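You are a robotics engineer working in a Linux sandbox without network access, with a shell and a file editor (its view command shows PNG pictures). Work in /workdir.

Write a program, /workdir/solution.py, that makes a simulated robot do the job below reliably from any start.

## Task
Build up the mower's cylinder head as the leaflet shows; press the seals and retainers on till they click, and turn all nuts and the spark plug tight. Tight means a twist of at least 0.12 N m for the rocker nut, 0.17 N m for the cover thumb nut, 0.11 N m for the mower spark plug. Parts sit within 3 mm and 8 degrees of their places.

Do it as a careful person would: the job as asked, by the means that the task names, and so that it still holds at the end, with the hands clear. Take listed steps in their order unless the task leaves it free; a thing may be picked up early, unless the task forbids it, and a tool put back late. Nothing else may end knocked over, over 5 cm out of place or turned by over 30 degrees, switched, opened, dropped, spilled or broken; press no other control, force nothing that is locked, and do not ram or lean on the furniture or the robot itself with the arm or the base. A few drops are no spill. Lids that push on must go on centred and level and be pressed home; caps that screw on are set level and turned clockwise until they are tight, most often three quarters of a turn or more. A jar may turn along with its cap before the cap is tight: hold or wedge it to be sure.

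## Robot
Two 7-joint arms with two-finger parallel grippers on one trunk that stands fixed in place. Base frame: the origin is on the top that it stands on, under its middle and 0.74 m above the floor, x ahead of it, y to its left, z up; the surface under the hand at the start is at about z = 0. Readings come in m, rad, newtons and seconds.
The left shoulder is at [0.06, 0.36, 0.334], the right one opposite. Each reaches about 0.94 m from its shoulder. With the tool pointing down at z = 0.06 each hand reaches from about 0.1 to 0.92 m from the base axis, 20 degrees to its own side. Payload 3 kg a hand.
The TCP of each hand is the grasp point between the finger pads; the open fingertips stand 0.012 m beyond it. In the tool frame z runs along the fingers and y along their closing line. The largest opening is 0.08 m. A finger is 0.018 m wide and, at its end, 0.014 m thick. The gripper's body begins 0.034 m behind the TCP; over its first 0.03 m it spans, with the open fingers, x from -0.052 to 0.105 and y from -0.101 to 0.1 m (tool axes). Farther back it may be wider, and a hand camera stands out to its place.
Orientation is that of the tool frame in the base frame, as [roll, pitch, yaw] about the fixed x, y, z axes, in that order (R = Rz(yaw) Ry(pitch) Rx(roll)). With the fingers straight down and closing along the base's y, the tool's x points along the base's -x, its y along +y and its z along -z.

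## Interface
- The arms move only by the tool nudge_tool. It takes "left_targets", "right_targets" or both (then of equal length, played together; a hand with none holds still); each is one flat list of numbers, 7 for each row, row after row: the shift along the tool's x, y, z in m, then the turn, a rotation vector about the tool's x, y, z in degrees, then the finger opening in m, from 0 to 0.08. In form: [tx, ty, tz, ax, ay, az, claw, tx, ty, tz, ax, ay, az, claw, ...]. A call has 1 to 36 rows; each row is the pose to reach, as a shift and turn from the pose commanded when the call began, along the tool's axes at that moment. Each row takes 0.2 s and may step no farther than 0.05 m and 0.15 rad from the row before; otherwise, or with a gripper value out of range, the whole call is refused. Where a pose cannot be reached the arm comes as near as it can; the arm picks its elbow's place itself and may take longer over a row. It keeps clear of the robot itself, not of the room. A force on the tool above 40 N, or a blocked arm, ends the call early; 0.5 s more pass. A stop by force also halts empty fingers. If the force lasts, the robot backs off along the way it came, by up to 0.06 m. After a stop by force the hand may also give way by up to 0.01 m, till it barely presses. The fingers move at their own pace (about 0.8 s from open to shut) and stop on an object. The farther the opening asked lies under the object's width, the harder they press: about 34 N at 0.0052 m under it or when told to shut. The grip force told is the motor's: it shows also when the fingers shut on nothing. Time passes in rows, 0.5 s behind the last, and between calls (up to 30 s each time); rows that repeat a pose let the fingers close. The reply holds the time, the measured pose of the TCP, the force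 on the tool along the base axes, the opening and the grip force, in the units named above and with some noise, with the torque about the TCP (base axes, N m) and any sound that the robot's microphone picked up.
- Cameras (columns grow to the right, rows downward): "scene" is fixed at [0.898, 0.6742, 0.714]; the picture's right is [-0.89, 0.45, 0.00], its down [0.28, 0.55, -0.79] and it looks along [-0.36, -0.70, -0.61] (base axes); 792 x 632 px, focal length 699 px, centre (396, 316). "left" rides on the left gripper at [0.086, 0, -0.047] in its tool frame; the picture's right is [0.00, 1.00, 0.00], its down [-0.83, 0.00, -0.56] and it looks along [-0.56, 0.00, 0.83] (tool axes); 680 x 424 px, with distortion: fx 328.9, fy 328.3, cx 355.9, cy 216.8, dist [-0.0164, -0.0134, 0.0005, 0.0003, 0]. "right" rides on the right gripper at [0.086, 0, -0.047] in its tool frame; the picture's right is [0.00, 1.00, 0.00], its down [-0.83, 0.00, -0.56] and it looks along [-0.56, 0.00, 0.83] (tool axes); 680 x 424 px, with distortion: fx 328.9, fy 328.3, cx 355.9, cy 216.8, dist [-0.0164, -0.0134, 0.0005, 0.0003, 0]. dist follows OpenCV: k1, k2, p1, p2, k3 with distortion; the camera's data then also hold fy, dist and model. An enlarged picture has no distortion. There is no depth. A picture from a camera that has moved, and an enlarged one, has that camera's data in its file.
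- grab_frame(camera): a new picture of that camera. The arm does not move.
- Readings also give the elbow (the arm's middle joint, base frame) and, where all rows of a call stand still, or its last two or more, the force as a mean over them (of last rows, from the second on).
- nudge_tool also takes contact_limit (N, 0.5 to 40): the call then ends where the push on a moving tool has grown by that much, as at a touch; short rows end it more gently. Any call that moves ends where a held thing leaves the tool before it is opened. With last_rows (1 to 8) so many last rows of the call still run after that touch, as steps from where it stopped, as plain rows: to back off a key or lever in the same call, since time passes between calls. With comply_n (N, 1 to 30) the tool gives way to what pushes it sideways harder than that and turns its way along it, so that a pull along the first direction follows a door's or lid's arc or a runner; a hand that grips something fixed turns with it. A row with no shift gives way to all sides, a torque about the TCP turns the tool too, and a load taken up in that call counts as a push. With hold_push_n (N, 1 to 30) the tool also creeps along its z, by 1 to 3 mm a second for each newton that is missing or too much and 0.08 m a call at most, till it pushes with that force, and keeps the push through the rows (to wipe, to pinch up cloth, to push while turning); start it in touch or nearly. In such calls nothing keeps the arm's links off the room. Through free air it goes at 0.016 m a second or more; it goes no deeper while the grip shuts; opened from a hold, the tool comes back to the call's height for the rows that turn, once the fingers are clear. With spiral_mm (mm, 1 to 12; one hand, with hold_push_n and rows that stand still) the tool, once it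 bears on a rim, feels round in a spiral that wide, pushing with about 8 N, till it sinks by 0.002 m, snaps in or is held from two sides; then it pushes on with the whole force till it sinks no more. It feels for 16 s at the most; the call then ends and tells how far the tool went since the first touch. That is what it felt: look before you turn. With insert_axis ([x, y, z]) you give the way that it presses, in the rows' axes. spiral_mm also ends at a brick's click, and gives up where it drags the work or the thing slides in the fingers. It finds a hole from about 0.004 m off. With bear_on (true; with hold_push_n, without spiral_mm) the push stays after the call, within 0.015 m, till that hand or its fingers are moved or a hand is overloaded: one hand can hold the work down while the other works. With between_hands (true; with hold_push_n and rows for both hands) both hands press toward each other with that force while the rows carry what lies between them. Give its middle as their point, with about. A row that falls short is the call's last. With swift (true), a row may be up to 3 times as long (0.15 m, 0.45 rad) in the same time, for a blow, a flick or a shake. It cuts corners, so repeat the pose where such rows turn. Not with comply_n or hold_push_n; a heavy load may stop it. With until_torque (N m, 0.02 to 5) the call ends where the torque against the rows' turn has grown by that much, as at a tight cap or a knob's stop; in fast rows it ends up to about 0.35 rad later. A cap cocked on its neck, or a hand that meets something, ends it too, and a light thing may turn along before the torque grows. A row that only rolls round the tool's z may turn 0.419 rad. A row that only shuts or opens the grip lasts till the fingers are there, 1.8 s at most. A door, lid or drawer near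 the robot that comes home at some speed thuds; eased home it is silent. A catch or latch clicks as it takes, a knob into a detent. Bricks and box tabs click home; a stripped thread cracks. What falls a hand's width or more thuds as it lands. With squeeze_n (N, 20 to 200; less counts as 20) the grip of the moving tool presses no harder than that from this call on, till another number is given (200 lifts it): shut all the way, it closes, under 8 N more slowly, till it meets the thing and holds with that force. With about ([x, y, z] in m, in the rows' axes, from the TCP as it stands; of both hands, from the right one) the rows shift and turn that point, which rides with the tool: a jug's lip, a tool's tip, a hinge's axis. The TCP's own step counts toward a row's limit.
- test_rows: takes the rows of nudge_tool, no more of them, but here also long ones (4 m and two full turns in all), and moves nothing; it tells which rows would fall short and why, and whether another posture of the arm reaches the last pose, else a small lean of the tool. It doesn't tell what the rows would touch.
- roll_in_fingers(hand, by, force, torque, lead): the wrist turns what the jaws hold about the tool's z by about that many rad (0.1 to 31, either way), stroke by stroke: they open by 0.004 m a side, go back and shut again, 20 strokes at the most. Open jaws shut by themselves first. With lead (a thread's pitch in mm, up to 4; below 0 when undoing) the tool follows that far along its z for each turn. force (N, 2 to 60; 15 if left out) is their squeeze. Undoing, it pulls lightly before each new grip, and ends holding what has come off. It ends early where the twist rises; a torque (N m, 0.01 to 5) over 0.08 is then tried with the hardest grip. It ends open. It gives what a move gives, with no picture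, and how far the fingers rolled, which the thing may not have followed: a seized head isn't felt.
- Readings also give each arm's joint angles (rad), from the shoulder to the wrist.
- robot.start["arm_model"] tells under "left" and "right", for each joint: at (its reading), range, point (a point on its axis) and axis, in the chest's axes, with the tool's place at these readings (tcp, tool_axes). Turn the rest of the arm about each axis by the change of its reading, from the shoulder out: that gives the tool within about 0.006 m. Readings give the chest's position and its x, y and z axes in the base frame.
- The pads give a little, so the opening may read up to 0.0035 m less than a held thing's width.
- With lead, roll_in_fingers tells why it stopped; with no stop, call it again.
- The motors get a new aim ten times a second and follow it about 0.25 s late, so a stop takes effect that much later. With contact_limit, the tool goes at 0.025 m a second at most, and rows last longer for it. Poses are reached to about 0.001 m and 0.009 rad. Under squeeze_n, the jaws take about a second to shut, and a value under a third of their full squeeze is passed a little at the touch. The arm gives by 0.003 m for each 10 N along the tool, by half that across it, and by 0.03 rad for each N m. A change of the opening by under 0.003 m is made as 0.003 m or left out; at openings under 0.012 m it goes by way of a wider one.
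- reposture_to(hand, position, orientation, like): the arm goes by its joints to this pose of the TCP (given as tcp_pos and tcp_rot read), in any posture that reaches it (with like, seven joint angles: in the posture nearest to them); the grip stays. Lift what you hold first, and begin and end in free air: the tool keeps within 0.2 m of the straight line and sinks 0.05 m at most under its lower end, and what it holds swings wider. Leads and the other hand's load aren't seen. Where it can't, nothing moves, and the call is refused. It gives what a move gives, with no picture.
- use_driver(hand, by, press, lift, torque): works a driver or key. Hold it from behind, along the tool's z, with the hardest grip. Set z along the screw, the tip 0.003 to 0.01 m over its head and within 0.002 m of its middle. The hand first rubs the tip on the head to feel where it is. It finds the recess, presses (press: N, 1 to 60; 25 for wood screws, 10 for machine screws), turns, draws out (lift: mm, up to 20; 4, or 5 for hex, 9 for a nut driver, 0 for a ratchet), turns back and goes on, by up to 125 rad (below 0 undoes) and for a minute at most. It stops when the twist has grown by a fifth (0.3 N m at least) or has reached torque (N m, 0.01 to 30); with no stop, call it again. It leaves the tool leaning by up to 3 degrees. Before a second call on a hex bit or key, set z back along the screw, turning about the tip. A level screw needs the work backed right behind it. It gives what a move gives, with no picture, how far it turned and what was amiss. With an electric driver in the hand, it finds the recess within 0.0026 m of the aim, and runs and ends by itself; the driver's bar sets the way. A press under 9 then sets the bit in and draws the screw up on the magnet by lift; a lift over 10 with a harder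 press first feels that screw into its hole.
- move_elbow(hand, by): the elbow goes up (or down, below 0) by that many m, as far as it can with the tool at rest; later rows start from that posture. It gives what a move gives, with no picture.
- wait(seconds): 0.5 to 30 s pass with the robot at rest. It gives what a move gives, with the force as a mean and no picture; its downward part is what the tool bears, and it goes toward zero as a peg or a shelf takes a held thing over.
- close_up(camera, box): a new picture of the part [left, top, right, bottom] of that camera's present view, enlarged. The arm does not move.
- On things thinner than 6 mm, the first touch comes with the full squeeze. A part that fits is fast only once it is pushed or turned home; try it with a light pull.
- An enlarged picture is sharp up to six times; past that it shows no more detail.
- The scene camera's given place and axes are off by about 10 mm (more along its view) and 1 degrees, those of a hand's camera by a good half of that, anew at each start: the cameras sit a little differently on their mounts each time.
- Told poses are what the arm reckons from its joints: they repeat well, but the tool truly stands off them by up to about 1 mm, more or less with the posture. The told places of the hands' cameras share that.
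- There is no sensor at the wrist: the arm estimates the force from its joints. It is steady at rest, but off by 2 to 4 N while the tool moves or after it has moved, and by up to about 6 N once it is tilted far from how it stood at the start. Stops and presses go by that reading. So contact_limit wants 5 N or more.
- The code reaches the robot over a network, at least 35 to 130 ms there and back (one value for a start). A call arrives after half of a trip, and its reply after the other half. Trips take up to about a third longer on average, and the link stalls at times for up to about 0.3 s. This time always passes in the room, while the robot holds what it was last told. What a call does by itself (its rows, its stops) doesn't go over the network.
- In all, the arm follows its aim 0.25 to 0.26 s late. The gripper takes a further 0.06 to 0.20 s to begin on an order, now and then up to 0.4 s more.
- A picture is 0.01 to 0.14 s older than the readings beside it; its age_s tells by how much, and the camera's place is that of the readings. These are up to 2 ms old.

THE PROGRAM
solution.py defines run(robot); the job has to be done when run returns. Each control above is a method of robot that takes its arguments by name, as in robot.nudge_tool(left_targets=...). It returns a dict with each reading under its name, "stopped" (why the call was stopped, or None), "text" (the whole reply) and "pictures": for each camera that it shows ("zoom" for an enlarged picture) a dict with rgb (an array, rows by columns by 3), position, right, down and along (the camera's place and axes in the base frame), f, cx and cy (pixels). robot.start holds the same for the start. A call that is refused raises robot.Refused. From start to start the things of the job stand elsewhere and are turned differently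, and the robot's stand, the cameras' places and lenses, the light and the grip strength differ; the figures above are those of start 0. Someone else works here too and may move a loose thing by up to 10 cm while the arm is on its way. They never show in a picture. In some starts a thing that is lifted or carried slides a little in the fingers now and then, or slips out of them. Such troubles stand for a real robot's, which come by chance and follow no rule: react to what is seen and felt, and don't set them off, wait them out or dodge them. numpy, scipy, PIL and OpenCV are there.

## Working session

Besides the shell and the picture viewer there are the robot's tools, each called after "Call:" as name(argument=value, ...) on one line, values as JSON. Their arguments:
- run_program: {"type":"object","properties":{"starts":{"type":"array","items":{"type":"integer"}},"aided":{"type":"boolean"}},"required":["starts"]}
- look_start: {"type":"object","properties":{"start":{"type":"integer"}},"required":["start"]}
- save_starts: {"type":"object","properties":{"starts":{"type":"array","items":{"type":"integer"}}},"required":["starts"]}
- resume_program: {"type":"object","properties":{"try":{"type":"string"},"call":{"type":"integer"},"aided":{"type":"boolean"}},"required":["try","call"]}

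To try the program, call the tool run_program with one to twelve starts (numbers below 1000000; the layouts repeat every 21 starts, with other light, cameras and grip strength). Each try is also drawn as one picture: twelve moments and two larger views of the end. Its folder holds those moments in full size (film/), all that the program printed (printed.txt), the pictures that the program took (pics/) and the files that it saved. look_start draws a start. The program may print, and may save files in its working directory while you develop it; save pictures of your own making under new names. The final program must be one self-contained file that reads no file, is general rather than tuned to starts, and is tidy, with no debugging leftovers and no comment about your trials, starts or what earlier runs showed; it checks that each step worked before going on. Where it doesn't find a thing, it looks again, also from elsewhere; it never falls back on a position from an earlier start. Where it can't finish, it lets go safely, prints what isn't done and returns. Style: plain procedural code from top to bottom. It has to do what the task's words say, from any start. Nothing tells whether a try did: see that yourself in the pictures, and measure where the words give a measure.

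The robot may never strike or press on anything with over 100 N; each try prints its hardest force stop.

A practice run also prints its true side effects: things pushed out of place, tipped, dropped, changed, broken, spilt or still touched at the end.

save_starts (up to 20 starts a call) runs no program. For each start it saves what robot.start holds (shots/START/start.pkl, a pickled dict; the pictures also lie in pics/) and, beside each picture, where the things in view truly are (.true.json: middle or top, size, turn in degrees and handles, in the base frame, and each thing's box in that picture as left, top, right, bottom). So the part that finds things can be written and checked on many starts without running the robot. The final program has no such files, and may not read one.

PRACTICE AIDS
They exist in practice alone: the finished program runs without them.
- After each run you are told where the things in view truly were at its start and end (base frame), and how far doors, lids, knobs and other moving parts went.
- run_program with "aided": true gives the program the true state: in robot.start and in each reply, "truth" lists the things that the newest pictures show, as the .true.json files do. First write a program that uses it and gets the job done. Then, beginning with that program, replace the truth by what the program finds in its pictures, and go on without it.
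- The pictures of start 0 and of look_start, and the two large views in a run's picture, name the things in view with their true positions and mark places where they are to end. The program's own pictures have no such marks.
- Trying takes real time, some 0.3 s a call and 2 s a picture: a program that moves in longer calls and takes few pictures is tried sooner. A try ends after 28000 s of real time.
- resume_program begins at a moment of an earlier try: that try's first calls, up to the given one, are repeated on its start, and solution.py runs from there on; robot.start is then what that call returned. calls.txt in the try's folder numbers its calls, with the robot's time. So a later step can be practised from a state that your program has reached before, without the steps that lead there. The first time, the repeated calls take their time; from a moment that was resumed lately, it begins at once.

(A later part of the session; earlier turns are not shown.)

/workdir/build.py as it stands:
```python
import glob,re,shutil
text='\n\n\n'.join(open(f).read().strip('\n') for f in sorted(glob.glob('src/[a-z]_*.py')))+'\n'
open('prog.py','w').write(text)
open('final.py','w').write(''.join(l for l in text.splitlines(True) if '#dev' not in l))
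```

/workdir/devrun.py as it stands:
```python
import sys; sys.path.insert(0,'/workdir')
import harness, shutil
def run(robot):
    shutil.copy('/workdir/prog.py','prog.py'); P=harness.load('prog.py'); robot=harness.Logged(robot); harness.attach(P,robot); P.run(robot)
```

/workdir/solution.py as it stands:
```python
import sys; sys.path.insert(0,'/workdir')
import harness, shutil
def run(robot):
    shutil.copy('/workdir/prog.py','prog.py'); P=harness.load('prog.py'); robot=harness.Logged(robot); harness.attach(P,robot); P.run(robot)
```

```bash
cd /workdir; ls; cat build.sh; wc -l src/*; cat src/a_geometry* src/b_motion*
```

```text
E27.pkl
F23.pkl
F24.pkl
R12.pkl
__pycache__
brief.py
build.py
build.sh
cal.pkl
cal0.py
cal1.py
cal2.py
calls.py
chat.py
crop.py
cstat.py
dev.py
devrun.py
dims.py
ed.py
exp1.py
exp2.py
exp3.py
exp4.py
exprun.py
final.py
geo.py
harness.py
kin.py
m1.txt
m2.txt
mock.py
mont.py
picm.py
pics
pr.sh
prog.py
raw.py
runs
shots
showfit.py
showlog.py
slides.py
solution.py
src
src_v1
src_v2
start0
swiv.py
t1.py
t10.py
t11.py
t12.py
t13.py
t14.py
t15.py
t16.py
t17.py
t18.py
t19.py
t2.py
t20.py
t21.py
t21_1.txt
t21_2.txt
t21b.py
t22.py
t22b.py
t23.py
t24.py
t25.py
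t26.py
t3.py
t4.py
t5.py
t6.py
t7.py
t8.py
t9.py
vis.py
yawtrack.py
#!/bin/sh
cd /workdir; python3 build.py; cp devrun.py solution.py; python3 -m pyflakes final.py 2>/dev/null; python3 -c "import prog, final"
  240 src/a_geometry.py
  175 src/b_motion.py
  227 src/c_vision.py
  286 src/d_survey.py
  153 src/e_fallen.py
  426 src/f_fetch.py
  306 src/g_fit.py
 1813 total
"""Builds up the mower's cylinder head as the leaflet shows.

Lengths are in mm and angles in degrees. A pose is a 4 x 4 matrix, in the base frame unless
named otherwise. Each thing is described once, as a stack of convex slabs; that gives its
outline for the cameras as well as the room that the gripper has to leave it.
"""
import cv2
import numpy as np
from numpy.linalg import inv, norm
from scipy.spatial.transform import Rotation

HANDS = ('left', 'right')
SIDE = {'left': 1, 'right': -1}
TIP = 12  # the fingertips stand this far beyond the TCP
DECK = 85  # height of the head's deck over the table

state = {}


class Trouble(Exception):
    """A step did not work."""


# ---------------------------------------------------------------- poses and shapes

def pose(x=0, y=0, z=0, yaw=0, pitch=0, roll=0):
    frame = np.eye(4)
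    frame[:3, :3] = Rotation.from_euler('xyz', [roll, pitch, yaw], degrees=True).as_matrix()
    frame[:3, 3] = x, y, z
    return frame


def tool(x=0, y=0, z=0, yaw=0, tilt=0, lean=0):
    """The tool pointing down. A positive tilt raises its camera, lean tips it along the jaws."""
    return pose(x, y, z, yaw, 180 + tilt, lean)


def small(step):
    """The pose of a shift and a rotation vector."""
    frame = np.eye(4)
    frame[:3, :3] = cv2.Rodrigues(np.radians(step[3:6]))[0]
    frame[:3, 3] = step[:3]
    return frame


def raised(frame, height):
    return pose(z=height) @ frame


def apply(frame, points):
    return np.asarray(points) @ frame[:3, :3].T + frame[:3, 3]


def place_of(frame):
    return frame[:3, 3]


def turn_of(frame):
    return Rotation.from_matrix(frame[:3, :3]).as_rotvec(degrees=True)


def yaw_of(frame):
    return np.degrees(np.arctan2(-frame[0, 1], frame[1, 1]))


def angle_between(one, other):
    """The angle between the z axes of two poses."""
    return np.degrees(np.arccos(np.clip(one[:3, 2] @ other[:3, 2], -1, 1)))


def alike(one, other, shift, turn):
    return norm(place_of(one) - place_of(other)) < shift and norm(turn_of(inv(one) @ other)) < turn


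def wrap(angle):
    return (angle + 180) % 360 - 180


def box(x0, x1, y0, y1):
    return [(x1, y0), (x1, y1), (x0, y1), (x0, y0)]


def contour(corners, radius):
    """Points and normals round the hull of discs at the corners, which run counter-clockwise."""
    corners = np.array(corners, float)
    along = np.roll(corners, -1, 0) - corners
    facing = np.arctan2(-along[:, 0], along[:, 1])
    points, angles = [], []
    for i, corner in enumerate(corners):
        sweep = (facing[i] - facing[i - 1]) % (2 * np.pi) or 2 * np.pi
        count = int(np.ceil(sweep / (0.131 if radius > 2 else 0.8)))
        length = int(np.ceil(norm(along[i]) / (4 if norm(along[i]) > 15 else 2)))
        angles += list(facing[i - 1] + sweep * (np.arange(count) + 0.5) / count)
        angles += [facing[i]] * length
        points += [corner] * count + [corner + along[i] * (k + 0.5) / length for k in range(length)]
    normals = np.stack([np.cos(angles), np.sin(angles)], 1)
    return np.array(points) + radius * normals, normals


def slab(corners, radius, bottom, top, edges='outline', bevel=0.0, flat=False):
    """An upright convex prism; a flat one has a plain top on which things may come to lie.

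    Of its edges the cameras use 'outline', 'top', 'sides', 'none', or 'under': only once it has toppled.
    """
    points, normals = contour(corners, radius)
    straight = (norm(normals - np.roll(normals, 1, 0), axis=1) < 1e-9)
    walls = np.unique(np.vstack([normals[straight], normals[::2]]).round(6), axis=0)
    planes = [(*wall, 0, -(np.array(corners) @ wall).max() - radius) for wall in walls]
    return dict(points=points, normals=normals, bottom=bottom, top=top, edges=edges, bevel=bevel, flat=flat,
                planes=np.array(planes + [(0, 0, 1, -top), (0, 0, -1, bottom)]))


def hole(corners, radius, top, far_radius=None, far_top=None):
    """A hole, which shows its upper rim on the near side and maybe a lower one on the far side."""
    points, normals = contour(corners, radius)
    return dict(points=points, normals=normals, top=top, edges='hole',
                far_points=points + normals * ((far_radius or radius) - radius),
                far_top=top if far_top is None else far_top)


def pit(corners, radius):
    """A hole in the underside."""
    return dict(hole(corners, radius, 0), edges='pit')


def solids(shape):
    return [piece for piece in shape if 'planes' in piece]


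AXIS = [(0, 0)]
HEXAGON = [(48, -46), (48, 46), (0, 80), (-48, 46), (-48, -46), (0, -80)]
ROCKER = [(-36, -3), (-30, -5.2), (0, -10), (25, -7.3), (29, -5.3), (31.3, -2), (31.3, 2), (29, 5.3),
          (25, 7.3), (0, 10), (-30, 5.2), (-36, 3)]
SPANNER_FLATS = [(11.9 * np.cos(angle), 11.9 * np.sin(angle)) for angle in np.radians(range(0, 360, 60))]
BOTH = (1, -1)

SHAPES = {
    'seal': [slab(AXIS, 7.2, 6.9, 12, bevel=0.3), slab(AXIS, 7.5, 0, 6.9, 'sides'), hole(AXIS, 3.2, 12),
             pit(AXIS, 6.2)],
    'spring': [slab(AXIS, 12.2, 2.5, 30, bevel=2.5), hole(AXIS, 9, 28)],
    'retainer': [slab(AXIS, 12.46, 3.8, 10.5, bevel=1), slab(AXIS, 8.4, 0, 3.8, 'under'),
                 hole(AXIS, 4.74, 10.5, 3.22, 9), pit(AXIS, 3.3)],
    'plate': [slab(box(-13.8, 13.8, -29.8, 29.8), 8.1, 0, 2.7),
              slab(box(-14.5, 14.5, -2, 2), 0.8, 2.7, 18.5, 'top')]
    + [hole([(-12, 26 * s)], 6.1, 2.7, far_top=0.5) for s in BOTH]
    + [hole([(12, 26 * s)], 4.55, 2.7, far_top=0.5) for s in BOTH]
    + [pit([(u, 26 * s)], radius) for u, radius in ((-12, 6.1), (12, 4.55)) for s in BOTH],
    'pushrod': [slab(AXIS, 3.08, 0, 94, bevel=1.6)],
    'rocker': [slab(ROCKER, 1, 5.9, 15.5), slab([(24, 0)], 7.2, 0, 5.9, 'under'), slab([(24, 0)], 4, 15.5, 19, 'none'),
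               slab(box(-34.4, -25.6, -5.3, 5.3), 0.1, 0, 5.9, 'under'), hole(AXIS, 3.35, 15.5), pit([(24, 0)], 3.8)],
    'rocker nut': [slab(AXIS, 8.6, 3.5, 15, 'top'), slab(AXIS, 6.8, 0, 3.5, 'under'), hole(AXIS, 3.2, 15), pit(AXIS, 3.2)],
    'gasket': [slab(HEXAGON, 12, 0, 4), hole(box(-47.8, 47.8, -45.8, 45.8), 0.1, 4, far_top=0)]
    + [hole([(0, 80 * s)], 3.65, 4) for s in BOTH],
    'cover': [slab(HEXAGON, 12, 0, 4), slab(box(-36.6, 36.6, -35.1, 35.1), 10.9, 4, 75, 'top', 3.5),
              slab(box(-42, 42, -40, 40), 11, 4, 30, 'none'), slab(AXIS, 11, 75, 91, 'none'),
              slab(AXIS, 12.6, 91, 97, 'top', 0.6)] + [hole([(0, 80 * s)], 3.7, 4) for s in BOTH],
    'thumb nut': [slab(AXIS, 11.3, 21, 32, bevel=1.5), slab(AXIS, 7.95, 0, 21), pit(AXIS, 3.2)],
    'plug': [slab(SPANNER_FLATS, 0.1, 19.9, 30.1, 'top')] + [slab(AXIS, *step) for step in (
        (7, 0, 11.4, 'sides'), (10, 11.4, 19.9), (6.9, 30.8, 38), (5.9, 38, 48, 'sides'), (5.65, 48, 58, 'sides'),
        (4, 58, 61.3, 'top'), (2.95, 61.3, 68.3, 'top'), (2.1, 68.3, 69, 'top'))],
    'rack': [slab(box(-23, 23, -70, 70), 1, 0, 40, 'top', flat=True)],
    'board': [slab(box(-66, 66, -62, 62), 0.1, 0, 5, 'none', flat=True)]
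    + [slab(box(-66, 66, 52.5 * s - 4, 52.5 * s + 4), 0.1, 5, 16, 'none') for s in BOTH],
    'leaflet': [slab(box(-297, 0, -209, 209), 0.1, -130, 0, 'top')],
    'head': [slab(HEXAGON, 12, -10, 0, 'top', flat=True), slab(box(-46, 46, -48, 48), 12, -DECK, -10, 'none'),
             slab([(94, 0), (55, 6), (55, -6)], 17, -DECK, -24.6, 'none'), hole([(94, 0)], 7.7, -24.6),
             slab(box(-57, 106, -92, 92), 8, -DECK, -76, 'none', flat=True)]
    + [slab([(u, 86 * s)], 10, -76, -68, 'none') for u in (-51, 100) for s in BOTH]
    + [piece for s in BOTH for piece in (
        slab([(-30, 26 * s)], 5.4, 3, 12, 'sides'), slab([(-30, 26 * s)], 3, 12, 44, 'sides'),
        slab([(0, 26 * s)], 5, 0, 44, 'sides'), slab([(0, 26 * s)], 3, 44, 61, 'none'),
        slab([(0, 80 * s)], 3, 0, 17, 'none'), hole([(24, 26 * s)], 3.7, 0))],
}


def fingers(opening):
    """Both fingers, in the tool frame."""
    steps = ((9, 15, -6, TIP), (10.5, 21, -20, -6), (10.5, 26, -34, -20))
    return [slab(box(-width, width, *sorted((s * opening / 2, s * (opening / 2 + thick)))), 0.1, z0, z1)
            for s in BOTH for width, thick, z0, z1 in steps]


def skin(shape, spacing=4):
    """Points all over the walls and the upper faces of a shape's slabs."""
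    found = []
    for piece in solids(shape):
        low, high = piece['points'].min(0), piece['points'].max(0)
        grid = np.mgrid[low[0]:high[0]:spacing, low[1]:high[1]:spacing].reshape(2, -1).T
        walls = piece['planes'][:-2]
        found.append(at_height(grid[(grid @ walls[:, :2].T + walls[:, 3]).max(1) < 0], piece['top']))
        count = int(np.ceil((piece['top'] - piece['bottom']) / 8)) + 1
        found += [at_height(piece['points'], z) for z in np.linspace(piece['bottom'], piece['top'], count)]
    return np.vstack(found)


def at_height(points, height):
    return np.column_stack([points, np.broadcast_to(height, len(points))])


PALM = skin([slab(box(-12, 12, -92, 92), 9, -110, -34), slab(box(-52, -20, -21, 21), 0.1, -80, -45),
             slab(box(68, 105, -22, 22), 0.1, -95, -44), slab(AXIS, 52, -210, -110)])
WRIST = skin([slab(AXIS, 52, -55, 135)], 12)  # along the sixth joint's axis
SKINS = {kind: skin(shape, 2 if np.abs(shape[0]['points']).max() < 40 else 4) for kind, shape in SHAPES.items()}


def hidden(points, eye, shape, frame):
    """Which of the points a shape hides from the eye."""
    back = inv(frame)
    points, eye = apply(back, points), apply(back, eye)
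    covered = np.zeros(len(points), bool)
    for piece in solids(shape):
        planes = piece['planes']
        here = points @ planes[:, :3].T + planes[:, 3] + 0.4
        there = planes[:, :3] @ eye + planes[:, 3] + 0.4
        crossing = here / np.where(np.abs(here - there) < 1e-9, 1e-9, here - there)
        enter = np.where(here > 0, np.where(there < here, crossing, 2), 0).max(1)
        leave = np.where((there > 0) & (there > here), crossing, 1).min(1)
        covered |= (enter < leave) & (enter < 1)
    return covered


def clearance(points, things):
    """How far the points stay from the things, with all that lies under an upright one counted in."""
    least = 30.0
    low, high = points.min(0) - 30, points.max(0) + 30
    for thing in things:
        frame = thing['pose']
        for piece in solids(SHAPES[thing['kind']]):
            rims = apply(frame, np.vstack([at_height(piece['points'], piece[z]) for z in ('top', 'bottom')]))
            near, far = rims.min(0), rims.max(0)
            if (far < low).any() or (near > high).any():
                continue
            close = points[(points < far + least).all(1) & (points[:, :2] > near[:2] - least).all(1)]
            if len(close):
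                planes = piece['planes'][:-1] if frame[2, 2] > 0.9 else piece['planes']
                gaps = apply(inv(frame), close) @ planes[:, :3].T + planes[:, 3]
                least = max(0.0, min(least, gaps.max(1).min()))
    return least




# ---------------------------------------------------------------- moving the arms

def act(name, **arguments):
    try:
        reply = getattr(state['robot'], name)(**arguments)
    except state['robot'].Refused as refusal:
        raise Trouble('%s was refused: %s' % (name, refusal))
    state.update({key: value for key, value in reply.items() if key.startswith(HANDS)})
    state['clicked'] |= 'snap' in str(reply.get('heard'))
    if reply.get('heard') or reply.get('stopped') and 'contact_limit' not in arguments: note('  !', name, reply.get('heard'), reply.get('stopped'))  #dev
    return reply


def tcp(hand):
    return pose(*np.multiply(state[hand + '_tcp_pos'], 1000), *np.degrees(state[hand + '_tcp_rot'])[::-1])


def width(hand):
    return state[hand + '_gripper_width'] * 1000


def shoulder(hand):
    return np.array([60, 360 * SIDE[hand], 334])


def bearing(hand, frame):
    x, y, _ = place_of(frame) - shoulder(hand)
    return np.degrees(np.arctan2(y, x))


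def inward(hand, frame):
    """The direction across the tool, in its own axes, in which the arm leaves the wrist."""
    across = apply(inv(frame), shoulder(hand) + [0, 0, 100]) * [1, 1, 0]
    return across / norm(across)


def wrist_roll(hand, frame):
    """About how far the last joint stands from the middle of its range."""
    x, y, _ = inward(hand, frame)
    return wrap(np.degrees(np.arctan2(y, x)) + 45 * SIDE[hand])


def sixth_joint(hand, frame):
    return apply(frame, 88 * inward(hand, frame) - [0, 0, 210])


def wrist_points(hand, frame):
    """The bulge at the forearm's end. With a tilted tool it may hang lower, as the elbow happens to lie."""
    x, y, _ = inward(hand, frame)
    points = apply(frame @ pose(88 * x, 88 * y, -210, np.degrees(np.arctan2(y, x)), 0, -90), WRIST)
    return points - [0, 0, min(15, angle_between(frame, tool()) / 2)]


def stretch(hand, frame):
    """How far the arm has to reach from its shoulder."""
    return norm(sixth_joint(hand, frame) - shoulder(hand))


def reachable(hand, frame):
    """Whether the wrist's range, the arm's length and the fold of its elbow allow a pose."""
    outward = (sixth_joint(hand, frame) - shoulder(hand))[:2]
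    return (abs(wrist_roll(hand, frame)) < 140 and outward @ frame[:2, 2] < 0.7 * norm(outward)
            and stretch(hand, frame) < 697 and norm(outward) > 220)


def play_rows(hand, rows, **options):
    """Runs rows of shift, turn and opening, as nudge_tool takes them but in mm."""
    state['opening'][hand] = rows[-1][6]
    scaled = np.array(rows, float) * [0.001, 0.001, 0.001, 1, 1, 1, 0.001]
    return act('nudge_tool', **{hand + '_targets': scaled.ravel().tolist()}, **options)


def play(hand, poses, openings=None, **options):
    back = inv(tcp(hand))
    openings = np.broadcast_to(state['opening'][hand] if openings is None else openings, len(poses))
    return play_rows(hand, [[*place_of(back @ goal), *turn_of(back @ goal), opening]
                            for goal, opening in zip(poses, openings)], **options)


def jaws(hand, opening):
    return play_rows(hand, [[0, 0, 0, 0, 0, 0, opening]])


def line(hand, start, goal, step=45):
    """Poses from start to goal, turning about the vertical the way round that the wrist allows."""
    spin = wrist_roll(hand, goal) - wrist_roll(hand, start) + wrap(bearing(hand, goal) - bearing(hand, start))
    spin += wrap(yaw_of(goal) - yaw_of(start) - spin)
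    rest = turn_of(inv(pose(yaw=spin) @ start) @ goal)
    shift = place_of(goal) - place_of(start)
    count = int(max(1, np.ceil(norm(shift) / step), np.ceil((abs(spin) + norm(rest)) / 8)))
    poses = []
    for share in np.arange(1, count + 1) / count:
        poses.append(pose(yaw=spin * share) @ start @ small([0, 0, 0, *(rest * share)]))
        poses[-1][:3, 3] = place_of(start) + shift * share
    return poses


def follow(hand, poses, openings=None, **options):
    """Goes through any number of poses. Tells whether it was stopped on the way."""
    openings = np.broadcast_to(state['opening'][hand] if openings is None else openings, len(poses))
    while poses:
        back = inv(tcp(hand))
        count = next((i for i, p in enumerate(poses) if i == 36 or i and norm(turn_of(back @ p)) > 165), len(poses))
        if play(hand, poses[:count], openings[:count], **options)['stopped']:
            return True
        poses, openings = poses[count:], openings[count:]
    return False


def move(hand, goal, step=45, **options):
    return follow(hand, line(hand, tcp(hand), goal, step), **options)


def feel(hand, goal, limit=6):
    """Moves slowly to a pose. Tells whether something was met on the way."""
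    return move(hand, goal, max(5, norm(place_of(goal) - place_of(tcp(hand))) / 34), contact_limit=limit)


def settle(hand, goal, tolerance=0.7):
    for _ in range(2):
        if not alike(tcp(hand), goal, tolerance, 0.5):
            follow(hand, line(hand, tcp(hand), goal) + [goal])


def travel(hand, goal, opening=None, height=230):
    """Goes up, across in front of the leaflet and down to a pose. The jaws move once they are up."""
    start = tcp(hand)
    way = [raised(start, max(0, height - start[2, 3])), raised(goal, max(0, height - goal[2, 3]))]
    if norm(place_of(goal)[:2] - place_of(start)[:2]) > 100 and min(way[0][2, 3], way[1][2, 3]) < 320:
        way[1:1] = [pose(x=410 - end[0, 3]) @ end for end in way if end[0, 3] < 400]
    legs = [line(hand, begin, end) if not np.allclose(begin, end) else []
            for begin, end in zip([start] + way, way + [goal])]
    poses = sum(legs, []) + [goal]
    before = state['opening'][hand]
    openings = [before if opening is None or index < len(legs[0]) else opening for index in range(len(poses))]
    if follow(hand, poses, openings) or not alike(tcp(hand), goal, 6, 4):
        raise Trouble('the %s arm did not get to its place' % hand)


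def raise_elbow(hand):
    """Brings the elbow back up if it has swung out to the side."""
    side = np.cross(sixth_joint(hand, tcp(hand)) - shoulder(hand), [0, 0, 1])
    if abs((np.multiply(state[hand + '_elbow'], 1000) - shoulder(hand)) @ side) > 70 * norm(side):
        before = state[hand + '_elbow']  #dev
        act('move_elbow', hand=hand, by=0.2)
        note('elbow', before, state[hand + '_elbow'])  #dev


def park(hand):
    rest = tool(450, 430 * SIDE[hand], 340)
    if alike(tcp(hand), rest, 20, 10):
        return
    try:
        travel(hand, rest, height=260)
    except Trouble:
        if tcp(hand)[2, 3] < 250:
            raise
        act('reposture_to', hand=hand, position=(place_of(rest) / 1000).tolist(), orientation=[np.pi, 0, np.pi],
            like=state['robot'].start[hand + '_joint angles'])
    raise_elbow(hand)


def other_hand(hand):
    return 'right' if hand == 'left' else 'left'


def hand_at(spot):
    return 'left' if spot[1] > -50 else 'right'


def use(hand):
    """Gives one hand the room by parking the other."""
    park(other_hand(hand))
```

```bash
cd /workdir; cat src/c_vision* src/d_survey*
```

```text
# ---------------------------------------------------------------- pictures and outlines

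def camera_pose(shot):
    frame = np.eye(4)
    frame[:3, :3] = Rotation.from_matrix(np.array([shot['right'], shot['down'], shot['along']]).T).as_matrix()
    frame[:3, 3] = np.multiply(shot['position'], 1000)
    return frame


def eye_of(shot):
    return shot['tool'] @ state['mount'][shot['hand']]


def project(shot, points, eye=None):
    seen = apply(inv(eye_of(shot) if eye is None else eye), points)
    x, y = seen[..., 0] / np.maximum(seen[..., 2], 1), seen[..., 1] / np.maximum(seen[..., 2], 1)
    k1, k2, p1, p2, k3 = shot.get('dist', np.zeros(5))
    r = np.minimum(x * x + y * y, 2)
    gain = 1 + r * (k1 + r * (k2 + r * k3))
    x, y = x * gain + 2 * p1 * x * y + p2 * (r + 2 * x * x), y * gain + p1 * (r + 2 * y * y) + 2 * p2 * x * y
    return np.stack([shot['f'] * x + shot['cx'], shot.get('fy', shot['f']) * y + shot['cy']], -1) - 0.5


def picture(hand, points=None):
    """A picture from a hand's camera, enlarged so that the points fill it if there are any."""
    if points is None:
        shot = act('grab_frame', camera=hand)['pictures'][hand]
    else:
        lens = dict(state['lens'][hand], hand=hand, tool=tcp(hand))
        size = np.array(lens['rgb'].shape[1::-1], float)
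        seen = np.clip(project(lens, points), 0, size)
        half = size / 2 * np.clip(((seen.max(0) - seen.min(0)) / size).max(), 1 / 6, 1)
        middle = np.clip((seen.max(0) + seen.min(0)) / 2, half, size - half)
        corners = np.clip([middle - half, middle + half], 0, size)
        shot = act('close_up', camera=hand, box=corners.ravel().tolist())['pictures']['zoom']
    shot = dict(shot, hand=hand, wide=points is None, opening=width(hand),
                tool=camera_pose(shot) @ inv(state['told mount'][hand]))
    shot['call'] = state['robot'].n  #dev
    shot['smooth'] = cv2.GaussianBlur(shot['rgb'].astype(np.float32), (0, 0), 1.0)
    return shot


def around(kind, frame, margin):
    """The corners of a box round a thing."""
    pieces = solids(SHAPES[kind])
    points = np.vstack([piece['points'] for piece in pieces])
    low = [*points.min(0), min(piece['bottom'] for piece in pieces)]
    high = [*points.max(0), max(piece['top'] for piece in pieces)]
    ends = zip(np.subtract(low, margin), np.add(high, margin))
    return apply(frame, np.stack(np.meshgrid(*ends), -1).reshape(-1, 3))


def outline(shot, kind, frame, others=()):
    """The edges of a thing that a picture should show: points, directions and weights in its frame."""
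    eye = place_of(eye_of(shot))
    local = apply(inv(frame), eye)
    found = []
    for piece in SHAPES[kind]:
        points, normals, edges = piece['points'], piece['normals'], piece['edges']
        facing = ((local[:2] - points) * normals).sum(1)
        near = facing > 0
        along = at_height(normals[:, ::-1] * [-1, 1], 0)
        length = norm(np.roll(points, 1, 0) - np.roll(points, -1, 0), axis=1) / 2
        above = local[2] > piece['top']
        if edges in ('hole', 'pit'):
            rim = np.where(near[:, None], at_height(points, piece['top']),
                           at_height(piece['far_points'], piece['far_top']))
            face_on = (local[2] - piece['top']) / norm(local) * (1 if edges == 'hole' else -1)
            found.append((rim, along, 2 * length * (face_on > 0.15), at_height(points, piece['top'])))
            continue
        if frame[2, 2] < 0.3 and edges != 'none' and kind not in ('plate', 'plug'):
            edges = 'outline'
        top, bottom = piece['top'] - piece['bevel'], piece['bottom']
        if edges in ('outline', 'top'):
            shown = (near != above) | (above and edges == 'top' and not piece['bevel'])
            found.append((at_height(points, top), along, length * shown, at_height(points, piece['top'])))
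        if edges == 'outline':
            rim = at_height(points, bottom)
            found.append((rim, along, length * (near != (local[2] < bottom)), rim))
        if edges in ('outline', 'sides') and top - bottom > 4:
            count = int((top - bottom) // 2)
            for i in np.flatnonzero(near != np.roll(near, 1)):
                graze = points[i if abs(facing[i]) < abs(facing[i - 1]) else i - 1]
                wall = at_height(np.tile(graze, (count, 1)), np.linspace(bottom + 1, top - 1, count))
                slant = norm(local[:2] - graze) / norm(local - wall[0])
                found.append((wall, np.tile([0, 0, 1], (count, 1)), np.full(count, 2 * slant), wall))
    points, along, weights, tests = (np.concatenate(column) for column in zip(*found))
    keep = weights > 0
    points, along, weights, tests = points[keep], along[keep], weights[keep], apply(frame, tests[keep])
    pixels = project(shot, apply(frame, points))
    keep = (pixels > 4).all(1) & (pixels < np.array(shot['rgb'].shape[1::-1]) - 5).all(1)
    blockers = [(SHAPES[kind], frame), (fingers(shot['opening']), shot['tool'])]
    for shape, where in blockers + [(SHAPES[thing['kind']], thing['pose']) for thing in others]:
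        keep[keep] = ~hidden(tests[keep], eye, shape, where)
    return points[keep], along[keep], weights[keep]


def drawn(shot, frame, points, along):
    """Where outline points lie in a picture, and the normals of the outline there."""
    pixels = project(shot, apply(frame, points))
    tangent = project(shot, apply(frame, points + 0.1 * along)) - pixels
    return pixels, tangent[:, ::-1] * [1, -1] / (norm(tangent, axis=1, keepdims=True) + 1e-9)


def edge_field(shot):
    """For each pixel the doubled direction of its edge, as a complex number no longer than one."""
    if 'field' not in shot:
        slope = sum(cv2.Sobel(shot['smooth'], cv2.CV_32F, *axis) * unit for axis, unit in (((1, 0), 1), ((0, 1), 1j))) / 8
        power = (np.abs(slope) ** 2).sum(2)
        shot['grain'] = float(np.sqrt(np.median(power)))
        shot['field'] = ((slope ** 2).sum(2) / (power + np.sqrt(power) * 5 + (2 * shot['grain'] + 0.7) ** 2)).astype(np.complex64)
    return shot['field']


def edge_scores(shot, pixels, normals, weights, span):
    """How well an outline lies on edges, for each shift in the picture up to span."""
    span = int(span)
    field = np.pad(edge_field(shot), span)
    score = np.zeros((2 * span + 1,) * 2, np.float32)
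    wanted = (normals[:, 0] - 1j * normals[:, 1]) ** 2 * weights / (weights.sum() + 1e-9)
    for (u, v), direction in zip(pixels.round().astype(int), wanted.astype(np.complex64)):
        score += (field[v:v + 2 * span + 1, u:u + 2 * span + 1] * direction).real
    return cv2.GaussianBlur(score, (0, 0), 0.8)


def peak(scores):
    """The best shift in a table of scores, and its score."""
    v, u = np.unravel_index(scores.argmax(), scores.shape)
    return np.array([u, v]) - len(scores) // 2, scores[v, u]


def nearest_edges(shot, pixels, normals, reach):
    """The distance along each normal to the edge that suits best, and how far that can be trusted."""
    edge_field(shot)
    steps = np.arange(-reach - 2, reach + 2.01, 0.5)
    profile = 0
    for aside in (-1.5, 0, 1.5):
        spots = ((pixels + aside * normals[:, ::-1] * [-1, 1])[:, None] + steps[:, None] * normals[:, None])
        profile = profile + cv2.remap(shot['smooth'], spots.astype(np.float32), None, cv2.INTER_LINEAR,
                                      borderMode=cv2.BORDER_REPLICATE) / 3
    slope, steps = norm(profile[:, 4:] - profile[:, :-4], axis=2) / 2, steps[2:-2]
    crest = np.pad((slope[:, 1:-1] >= slope[:, :-2]) & (slope[:, 1:-1] > slope[:, 2:]), ((0, 0), (1, 1)))
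    best = np.clip((slope * crest * np.exp(-0.5 * (steps / reach) ** 2)).argmax(1), 1, len(steps) - 2)
    rows = np.arange(len(best))
    before, top, after = (slope[rows, best + k] for k in (-1, 0, 1))
    offsets = steps[best] + 0.25 * np.clip((before - after) / np.minimum(before - 2 * top + after, -1e-6), -1, 1)
    return offsets, np.clip(top / (shot['grain'] + 0.5) - 1, 0, 1) * crest[rows, best]


def pixel_scale(shot, frame):
    """Pixels for each mm at a pose."""
    return shot['f'] / max(apply(inv(eye_of(shot)), place_of(frame))[2], 30)


def shifted(shot, frame, shift):
    """A pose moved on the level by as much as a shift in a picture."""
    pixels = project(shot, place_of(frame) + np.eye(3) * [1, 1, 0])
    return pose(*np.linalg.solve((pixels[:2] - pixels[2]).T, shift)) @ frame


def middle_of(kind, frame):
    """Level axes through the middle of a thing, with x along its own."""
    return pose(*around(kind, frame, 0).mean(0), np.degrees(np.arctan2(frame[1, 0], frame[0, 0])))


def fit(shots, kind, guess, spread, search=0, pivot=None, others=(), mount_spread=(0,) * 6):
    """Lays a thing's outline on the edges in the pictures. Gives its pose and the share that is matched.

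    spread is the doubt about the guess along and about the axes of pivot, search the distance
    within which the outline is first looked for. With mount_spread the camera is fitted as well.
    """
    hand = shots[0]['hand']
    pivot = guess if pivot is None else pivot
    body, mount = inv(pivot) @ guess, state['mount'][hand]
    spread = np.array([*spread, *mount_spread], float)
    free = np.flatnonzero(spread)
    change = np.zeros(12)
    frame, match = guess, 0.0
    for round_number, reach in enumerate((8, 6, 4, 3, 2.5, 2.5)):
        slopes, misses, trusts, matched, total = [], [], [], 0, 0
        for shot in shots:
            points, along, weights = outline(shot, kind, frame, others)
            if len(points) < 6:
                continue
            pixels, normals = drawn(shot, frame, points, along)
            shift = np.zeros(2)
            if search and round_number == 0:
                span = min(search * pixel_scale(shot, frame), 110) + 2
                shift = peak(edge_scores(shot, pixels, normals, weights, span))[0]
            offsets, trust = nearest_edges(shot, pixels + shift, normals, reach)
            columns = []
            for index in free:
                probe = change + 0.01 * (np.arange(12) == index)
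                moved = project(shot, apply(pivot @ small(probe) @ body, points), shot['tool'] @ mount @ small(probe[6:]))
                columns.append(((moved - pixels) * normals).sum(1) / 0.01 * spread[index])
            slopes.append(np.stack(columns, 1))
            misses.append(offsets + normals @ shift)
            trusts.append(trust * weights * 30 / weights.sum())
            aligned = (edge_field(shot)[tuple(pixels.round().astype(int)[:, ::-1].T)]
                       * (normals[:, 0] - 1j * normals[:, 1]) ** 2).real > 0.08
            matched += (weights * aligned * (trust > 0) * (np.abs(offsets) < 2)).sum()
            total += weights.sum()
        if not slopes:
            return guess, 0.0
        slopes, misses, trusts = np.vstack(slopes), np.concatenate(misses), np.concatenate(trusts)
        step = np.zeros(len(free))
        widest = max(reach / 2, np.abs(misses).mean())
        for softness in np.geomspace(widest, max(0.7, reach / 6), 8):
            weighted = slopes.T * trusts / (1 + ((misses - slopes @ step) / softness) ** 2)
            step = np.linalg.solve(weighted @ slopes + np.eye(len(free)), weighted @ misses - change[free] / spread[free])
        change[free] += step * spread[free]
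        frame, match = pivot @ small(change) @ body, matched / total
        state['mount'][hand] = mount @ small(change[6:])
    return frame, match


def best_yaw(shot, kind, frame, turns, search):
    """The pose among some turns about the vertical whose outline lies best on edges."""
    scores = []
    for turn in turns:
        turned = pose(*place_of(frame), turn) @ pose(*-place_of(frame)) @ frame
        points, along, weights = outline(shot, kind, turned)
        score = edge_scores(shot, *drawn(shot, turned, points, along), weights, search * pixel_scale(shot, frame)).max()
        scores.append((score, turn, turned))
    return max(scores, key=lambda entry: entry[:2])[2]


# ---------------------------------------------------------------- finding things

# How things look from above: colour, the height of their foot over the table, the turns to try.
LOOKS = {
    'head': ('grey', DECK, range(-40, 41, 5)),
    'cover': ('neutral', 0, range(-90, 90, 10)),
    'gasket': ('warm', 16, range(-90, 90, 10)),
    'rack': ('warm', 0, range(-90, 90, 10)),
    'plate': ('warm', 0, range(-90, 90, 15)),
    'rocker': ('red', 0, range(-180, 180, 15)),
    'spring': ('blue', 0, [0]),
    'retainer': ('warm', 0, [0]),
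    'thumb nut': ('neutral', 0, [0]),
    'rocker nut': ('neutral', 0, [0]),
    'seal': ('green', 0, [0]),
}
ROUND = ('spring', 'retainer', 'thumb nut', 'rocker nut', 'seal')
SOCKETS = [('pushrod', -49.5, 8), ('pushrod', -8.7, 8), ('plug', 44.3, 26)]  # along the rack, and foot height


def begin(robot):
    state.clear()
    state.update(robot.start, robot=robot, things=[], fitted=[], fixed=[], head={}, sockets=set(SOCKETS),
                 homes={}, fallen=set(), lost=None, load=None, clicked=False, table_tint={})
    state['lens'] = {hand: robot.start['pictures'][hand] for hand in HANDS}
    state['opening'] = {hand: min(80, width(hand)) for hand in HANDS}
    state['told mount'] = {hand: inv(tcp(hand)) @ camera_pose(state['lens'][hand]) for hand in HANDS}
    state['mount'] = dict(state['told mount'])


def aim(hand, target, distance, yaw, tilt):
    """The tool pose from which the camera looks at a point."""
    turned = tool(yaw=yaw, tilt=tilt)
    return pose(*(target - apply(turned @ state['mount'][hand], [0, 0, distance]))) @ turned


def look_down(hand, x, y, height, tilt=28):
    """Brings the camera over a spot, or as near to it as the arm reaches."""
    turned = tool(tilt=tilt)
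    goal = pose(*([x, y, height] - place_of(turned @ state['mount'][hand]))) @ turned
    outward = (place_of(goal) - shoulder(hand))[:2]
    for _ in range(40):
        if stretch(hand, goal) > 660 or not reachable(hand, goal):
            goal = pose(*((-10 if stretch(hand, goal) > 500 else 10) * outward / norm(outward))) @ goal
    travel(hand, goal, 80, height=min(230, goal[2, 3]))
    raise_elbow(hand)


def table_height(hand):
    return state['head'][hand][2, 3] - DECK if hand in state['head'] else 0.0


def tints(shot):
    """Red against green, green against blue and brightness of each pixel, less those of the table."""
    red, green, blue = np.moveaxis(np.log(shot['smooth'] + 4), 2, 0)
    tint = np.dstack([red - green, green - blue, (red + green + blue) / 3])
    if shot['wide']:
        pixels = project(shot, np.mgrid[330:680:6, -480:480:6, 0:1].reshape(3, -1).T).round().astype(int)
        pixels = pixels[(pixels >= 0).all(1) & (pixels < tint.shape[1::-1]).all(1)]
        if len(pixels) > 300:
            state['table_tint'][shot['hand']] = np.median(tint[pixels[:, 1], pixels[:, 0]], 0)
    return tint - state['table_tint'][shot['hand']].astype(np.float32)


def colour_of(kind):
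    return LOOKS[kind][0] if kind in LOOKS else 'neutral'


def coloured(shot, colour):
    """How surely each pixel is of a colour, from 0 to 1."""
    if colour in shot:
        return shot[colour]
    tint = shot['tint'] = shot['tint'] if 'tint' in shot else tints(shot)
    hue, spread, least, most = {'blue': (-127, 30, 0.4, 9), 'green': (160, 30, 0.25, 9), 'red': (0, 25, 0.3, 9),
                                'warm': (78, 30, 0.15, 9)}.get(colour, (-135, 35, 0.09, 0.4))
    strength = np.hypot(tint[..., 0], tint[..., 1])
    sure = np.abs(wrap(np.degrees(np.arctan2(tint[..., 1], tint[..., 0])) - hue)) < spread
    if colour == 'grey':
        sure &= tint[..., 2] > -0.2
    shot[colour] = (sure * (strength < most) * np.clip(2 * strength / least - 1.5, 0, 1)).astype(np.float32)
    return shot[colour]


def stencil(kind, turn, cell):
    """A filter that answers to a thing's upper face in its colour with another colour round it."""
    points = apply(pose(yaw=turn), at_height(SHAPES[kind][0]['points'], 0))[:, :2] / cell
    half = int(np.abs(points).max() + 9 / cell) + 2
    face = np.zeros((2 * half + 1,) * 2, np.uint8)
    cv2.fillConvexPoly(face, ((points[:, ::-1] + half) * 16).round().astype(np.int32), 1, shift=4)
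    away = cv2.distanceTransform(1 - face, cv2.DIST_L2, 3) * cell
    band = (away > 2.5) & (away < 8)
    return (face / face.sum() - band / band.sum()).astype(np.float32)


def candidates(shot, kind, reach):
    """Poses under the camera at which a picture has a patch like the thing, the best first."""
    colour, foot, turns = LOOKS[kind]
    foot += table_height(shot['hand'])
    face = SHAPES[kind][0]
    size = np.abs(face['points']).max()
    cell = 1.0 if size < 20 else 2.0 if size < 50 else 3.0
    steps = np.arange(-reach - size, reach + size, cell)
    xs, ys = place_of(eye_of(shot))[:2, None] + steps
    height = foot + (face['top'] if face['top'] - face['bottom'] < 20 else 0.7 * face['top'])
    spots = np.stack(np.meshgrid(xs, ys, [height], indexing='ij'), -1)[:, :, 0]
    patch = cv2.remap(coloured(shot, colour), project(shot, spots).astype(np.float32), None, cv2.INTER_LINEAR)
    answers = np.array([cv2.filter2D(patch, -1, stencil(kind, turn, cell)) for turn in turns])
    score, found = answers.max(0), []
    while score.max() > 0.3 and len(found) < 12:
        i, j = np.unravel_index(score.argmax(), score.shape)
        if np.hypot(steps[i], steps[j]) < reach:
            found.append(pose(xs[i], ys[j], foot, turns[answers[:, i, j].argmax()]))
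        cv2.circle(score, (int(j), int(i)), int(1.2 * size / cell), 0, -1)
    return found


def silhouette(shot, pieces, frame):
    mask = np.zeros(shot['rgb'].shape[:2], np.uint8)
    for piece in pieces:
        rims = np.vstack([at_height(piece['points'], piece[z]) for z in ('top', 'bottom')])
        pixels = np.clip(project(shot, apply(frame, rims)), -2000, 2000)
        cv2.fillConvexPoly(mask, cv2.convexHull((pixels * 16).astype(np.int32)), 1, shift=4)
    return mask


def colour_scores(shot, colours, kind, frame, span, pieces=None):
    """How well colours fill a thing, or its first pieces, and stay out of a band round it, for each shift."""
    span = int(span)
    body = silhouette(shot, solids(SHAPES[kind])[:pieces], frame)
    away = cv2.distanceTransform(1 - silhouette(shot, solids(SHAPES[kind]), frame), cv2.DIST_L2, 3)
    band = np.abs(away / pixel_scale(shot, frame) - 4) < 3
    if not body.any() or not band.any():
        return np.zeros((2 * span + 1,) * 2)
    u, v, wide, high = cv2.boundingRect(band.astype(np.uint8) | body)
    kernel = (body / body.sum() - band / band.sum()).astype(np.float32)[v:v + high, u:u + wide]
    mask = np.pad(np.max([coloured(shot, colour) for colour in colours], 0), span)
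    return cv2.matchTemplate(mask[v:v + high + 2 * span, u:u + wide + 2 * span], kernel, cv2.TM_CCORR)


def centre_on_colour(shot, kind, frame, search):
    shift, likeness = peak(colour_scores(shot, [colour_of(kind)], kind, frame, search * pixel_scale(shot, frame), 1))
    return shifted(shot, frame, shift), likeness


def in_view(shot, frame, things, itself=None):
    """Whether a picture has a free view of a small thing at a pose."""
    points = apply(frame, at_height(box(-9, 9, -9, 9), 14))
    pixels, eye = project(shot, points), place_of(eye_of(shot))
    blockers = [(fingers(shot['opening']), shot['tool'])] + [(SHAPES[t['kind']], t['pose']) for t in things if t is not itself]
    return ((pixels > 12).all() and (pixels < np.array(shot['rgb'].shape[1::-1]) - 12).all()
            and not any(hidden(points, eye, shape, where).sum() > 1 for shape, where in blockers))


def fixtures(hand):
    """The head with what is fitted to it, and the other things that stay where they are."""
    head = state['head'][hand]
    return ([dict(kind='head', pose=head)] + state['fixed']
            + [dict(kind=kind, pose=head @ seat) for kind, seat in state['fitted']])


def obstacles(hand, *apart):
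    return [thing for thing in fixtures(hand) + state['things'] if not any(thing is other for other in apart)]


def distance(one, other):
    return norm(place_of(one['pose'])[:2] - place_of(other['pose'])[:2])


def room(frame, things):
    """How far the middle of a thing's foot is from other things."""
    return clearance(place_of(frame)[None] + [0, 0, 2], things)


def recognise(shot, kind, guess, others):
    """The thing that a picture from above shows near a guess, with a measure of how sure that is."""
    turns = range(-12, 13, 4) if len(LOOKS[kind][2]) > 1 else [0]
    search = max(18, np.abs(SHAPES[kind][0]['points']).max() / 2)
    frame, likeness = max((centre_on_colour(shot, kind, guess @ pose(yaw=turn), search) for turn in turns),
                          key=lambda entry: entry[1])
    frame, match = fit([shot], kind, frame, (1.5, 1.5, 0, 0, 0, 3 * (len(turns) > 1)), others=others)
    if kind == 'rack':
        plug = pose(0, *SOCKETS[-1][1:])
        frame = max((frame, frame @ pose(yaw=180)), key=lambda rack: np.sum(
            (1 - coloured(shot, 'warm')) * silhouette(shot, SHAPES['plug'][:1], rack @ plug)))
    return dict(kind=kind, pose=frame, sure=likeness * match)


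def belongings(thing):
    """What goes with a thing: the rack's load and the gasket's board."""
    if thing['kind'] == 'rack':
        return [dict(kind=socket[0], pose=thing['pose'] @ pose(0, *socket[1:]), socket=socket)
                for socket in sorted(state['sockets'])]
    if thing['kind'] == 'gasket':
        return [dict(kind='board', pose=raised(thing['pose'], -LOOKS['gasket'][1]))]
    return []


def scan(shots):
    """Renews the list of standing things wherever the pictures look down on the table."""
    fixed = fixtures(shots[0]['hand'])
    things, pool = [thing for thing in state['things'] if thing.get('stray')], []
    for thing in (thing for thing in state['things'] if thing['kind'] in LOOKS and not thing.get('stray')):
        views = [shot for shot in shots if in_view(shot, thing['pose'], fixed + state['things'], thing)]
        faces = [coloured(shot, LOOKS[thing['kind']][0])[silhouette(shot, SHAPES[thing['kind']][:1], thing['pose']) > 0]
                 for shot in views]
        if not views or max(face.mean() for face in faces) > 0.3:
            pool.append(dict(thing, sure=min(thing['sure'], 0.5)))
    for kinds in (('cover', 'gasket', 'rack'), ('plate', 'rocker'), ROUND):
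        known = fixed + things
        rivals = [thing for thing in pool if thing['kind'] in kinds]
        for shot in shots:
            for kind in (kind for kind in kinds if kind in state['wanted'] or kind == 'rack'):
                for guess in candidates(shot, kind, 0.62 * eye_of(shot)[2, 3]):
                    if guess[0, 3] < 720 and in_view(shot, guess, known) and room(guess, known) > 0:
                        rivals.append(recognise(shot, kind, guess, known))
        for thing in sorted(rivals, key=lambda rival: -rival['sure']):
            if thing['sure'] > 0.33 and room(thing['pose'], fixed + things) > 5:
                things += [thing] + belongings(thing)
    state['things'] = things
    note('scan', ' '.join('%s(%.0f,%.0f)' % (t['kind'], *t['pose'][:2, 3]) for t in things))  #dev


def find_head():
    """Looks down from high up until the head is seen. Gives its pose and that picture."""
    for x, y in ((430, 0), (480, 150), (480, -100)):
        look_down('left', x, y, 500, 32)
        shot = picture('left')
        fits = [fit([shot], 'head', guess, (8, 8, 0, 0, 0, 4), 8) for guess in candidates(shot, 'head', 260)[:2]]
        head, match = max(fits, key=lambda entry: entry[1], default=(None, 0))
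        note('head', match)  #dev
        if match > 0.5:
            return head, shot
    raise Trouble('the cylinder head is not to be seen')


def calibrate(hand, head):
    """Views the head from all round, to learn where it is for this arm and how the camera sits."""
    marks = apply(head, np.vstack([at_height(HEXAGON, 0) * 1.25, [(110, 0, -25)], at_height(box(-30, 0, -30, 30), 50)]))
    shots = []
    for reach, yaw, tilt in ((260, 0, 34), (185, 0, 0), (190, 45, 10), (185, -50, 3), (230, -100, 20), (185, -150, 5)):
        travel(hand, aim(hand, place_of(head) + [10, 0, 0], reach, yaw * SIDE[hand], tilt), 80, height=200)
        act('wait', seconds=0.5)
        shots.append(picture(hand, marks))
    for search in (15, 3):
        head, match = fit(shots, 'head', head, (10, 10, 5, 0, 0, 3), search, mount_spread=(5, 5, 5, 0.7, 0.7, 0.7))
    note('calibrated', hand, head[:3, 3], yaw_of(head), match)  #dev
    if match < 0.6:
        state['mount'][hand] = state['told mount'][hand]
        return False
    state['head'][hand] = head
    return True


def find_leaflet(shot):
    """The leaflet stands behind the head, leaning back."""
    foot = state['head']['left'] @ pose(-120, 0, -DECK)
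    foot[1, 3] = 0
    frame = best_yaw(shot, 'leaflet', foot @ pose(pitch=63), range(-16, 17, 2), 90)
    frame = fit([shot], 'leaflet', frame, (40, 40, 0, 0, 0, 0), 90, pivot=foot)[0]
    frame, match = fit([shot], 'leaflet', frame, (5, 5, 0, 0, 2, 2), pivot=pose(*place_of(frame), yaw_of(frame)))
    note('leaflet', frame[:3, 3], yaw_of(frame), match)  #dev
    return dict(kind='leaflet', pose=frame)


def overview(hand, shift=0):
    """Pictures of one arm's half of the table."""
    use(hand)
    shots = []
    for x, y in ((380, 290), (540, 230)):
        look_down(hand, x + abs(shift) / 2, state['head'][hand][1, 3] + (y + shift) * SIDE[hand], 440)
        shots.append(picture(hand))
    return shots


def survey():
    """Measures the head with both arms and lists the things on the table."""
    use('left')
    head, first = find_head()
    shots = []
    for hand in ('right', 'left'):
        use(hand)
        if not any(calibrate(hand, head) for _ in range(2)):
            raise Trouble('the head could not be measured with the %s camera' % hand)
        shots += overview(hand)
    state['fixed'].append(find_leaflet(first))
    scan(shots)
```

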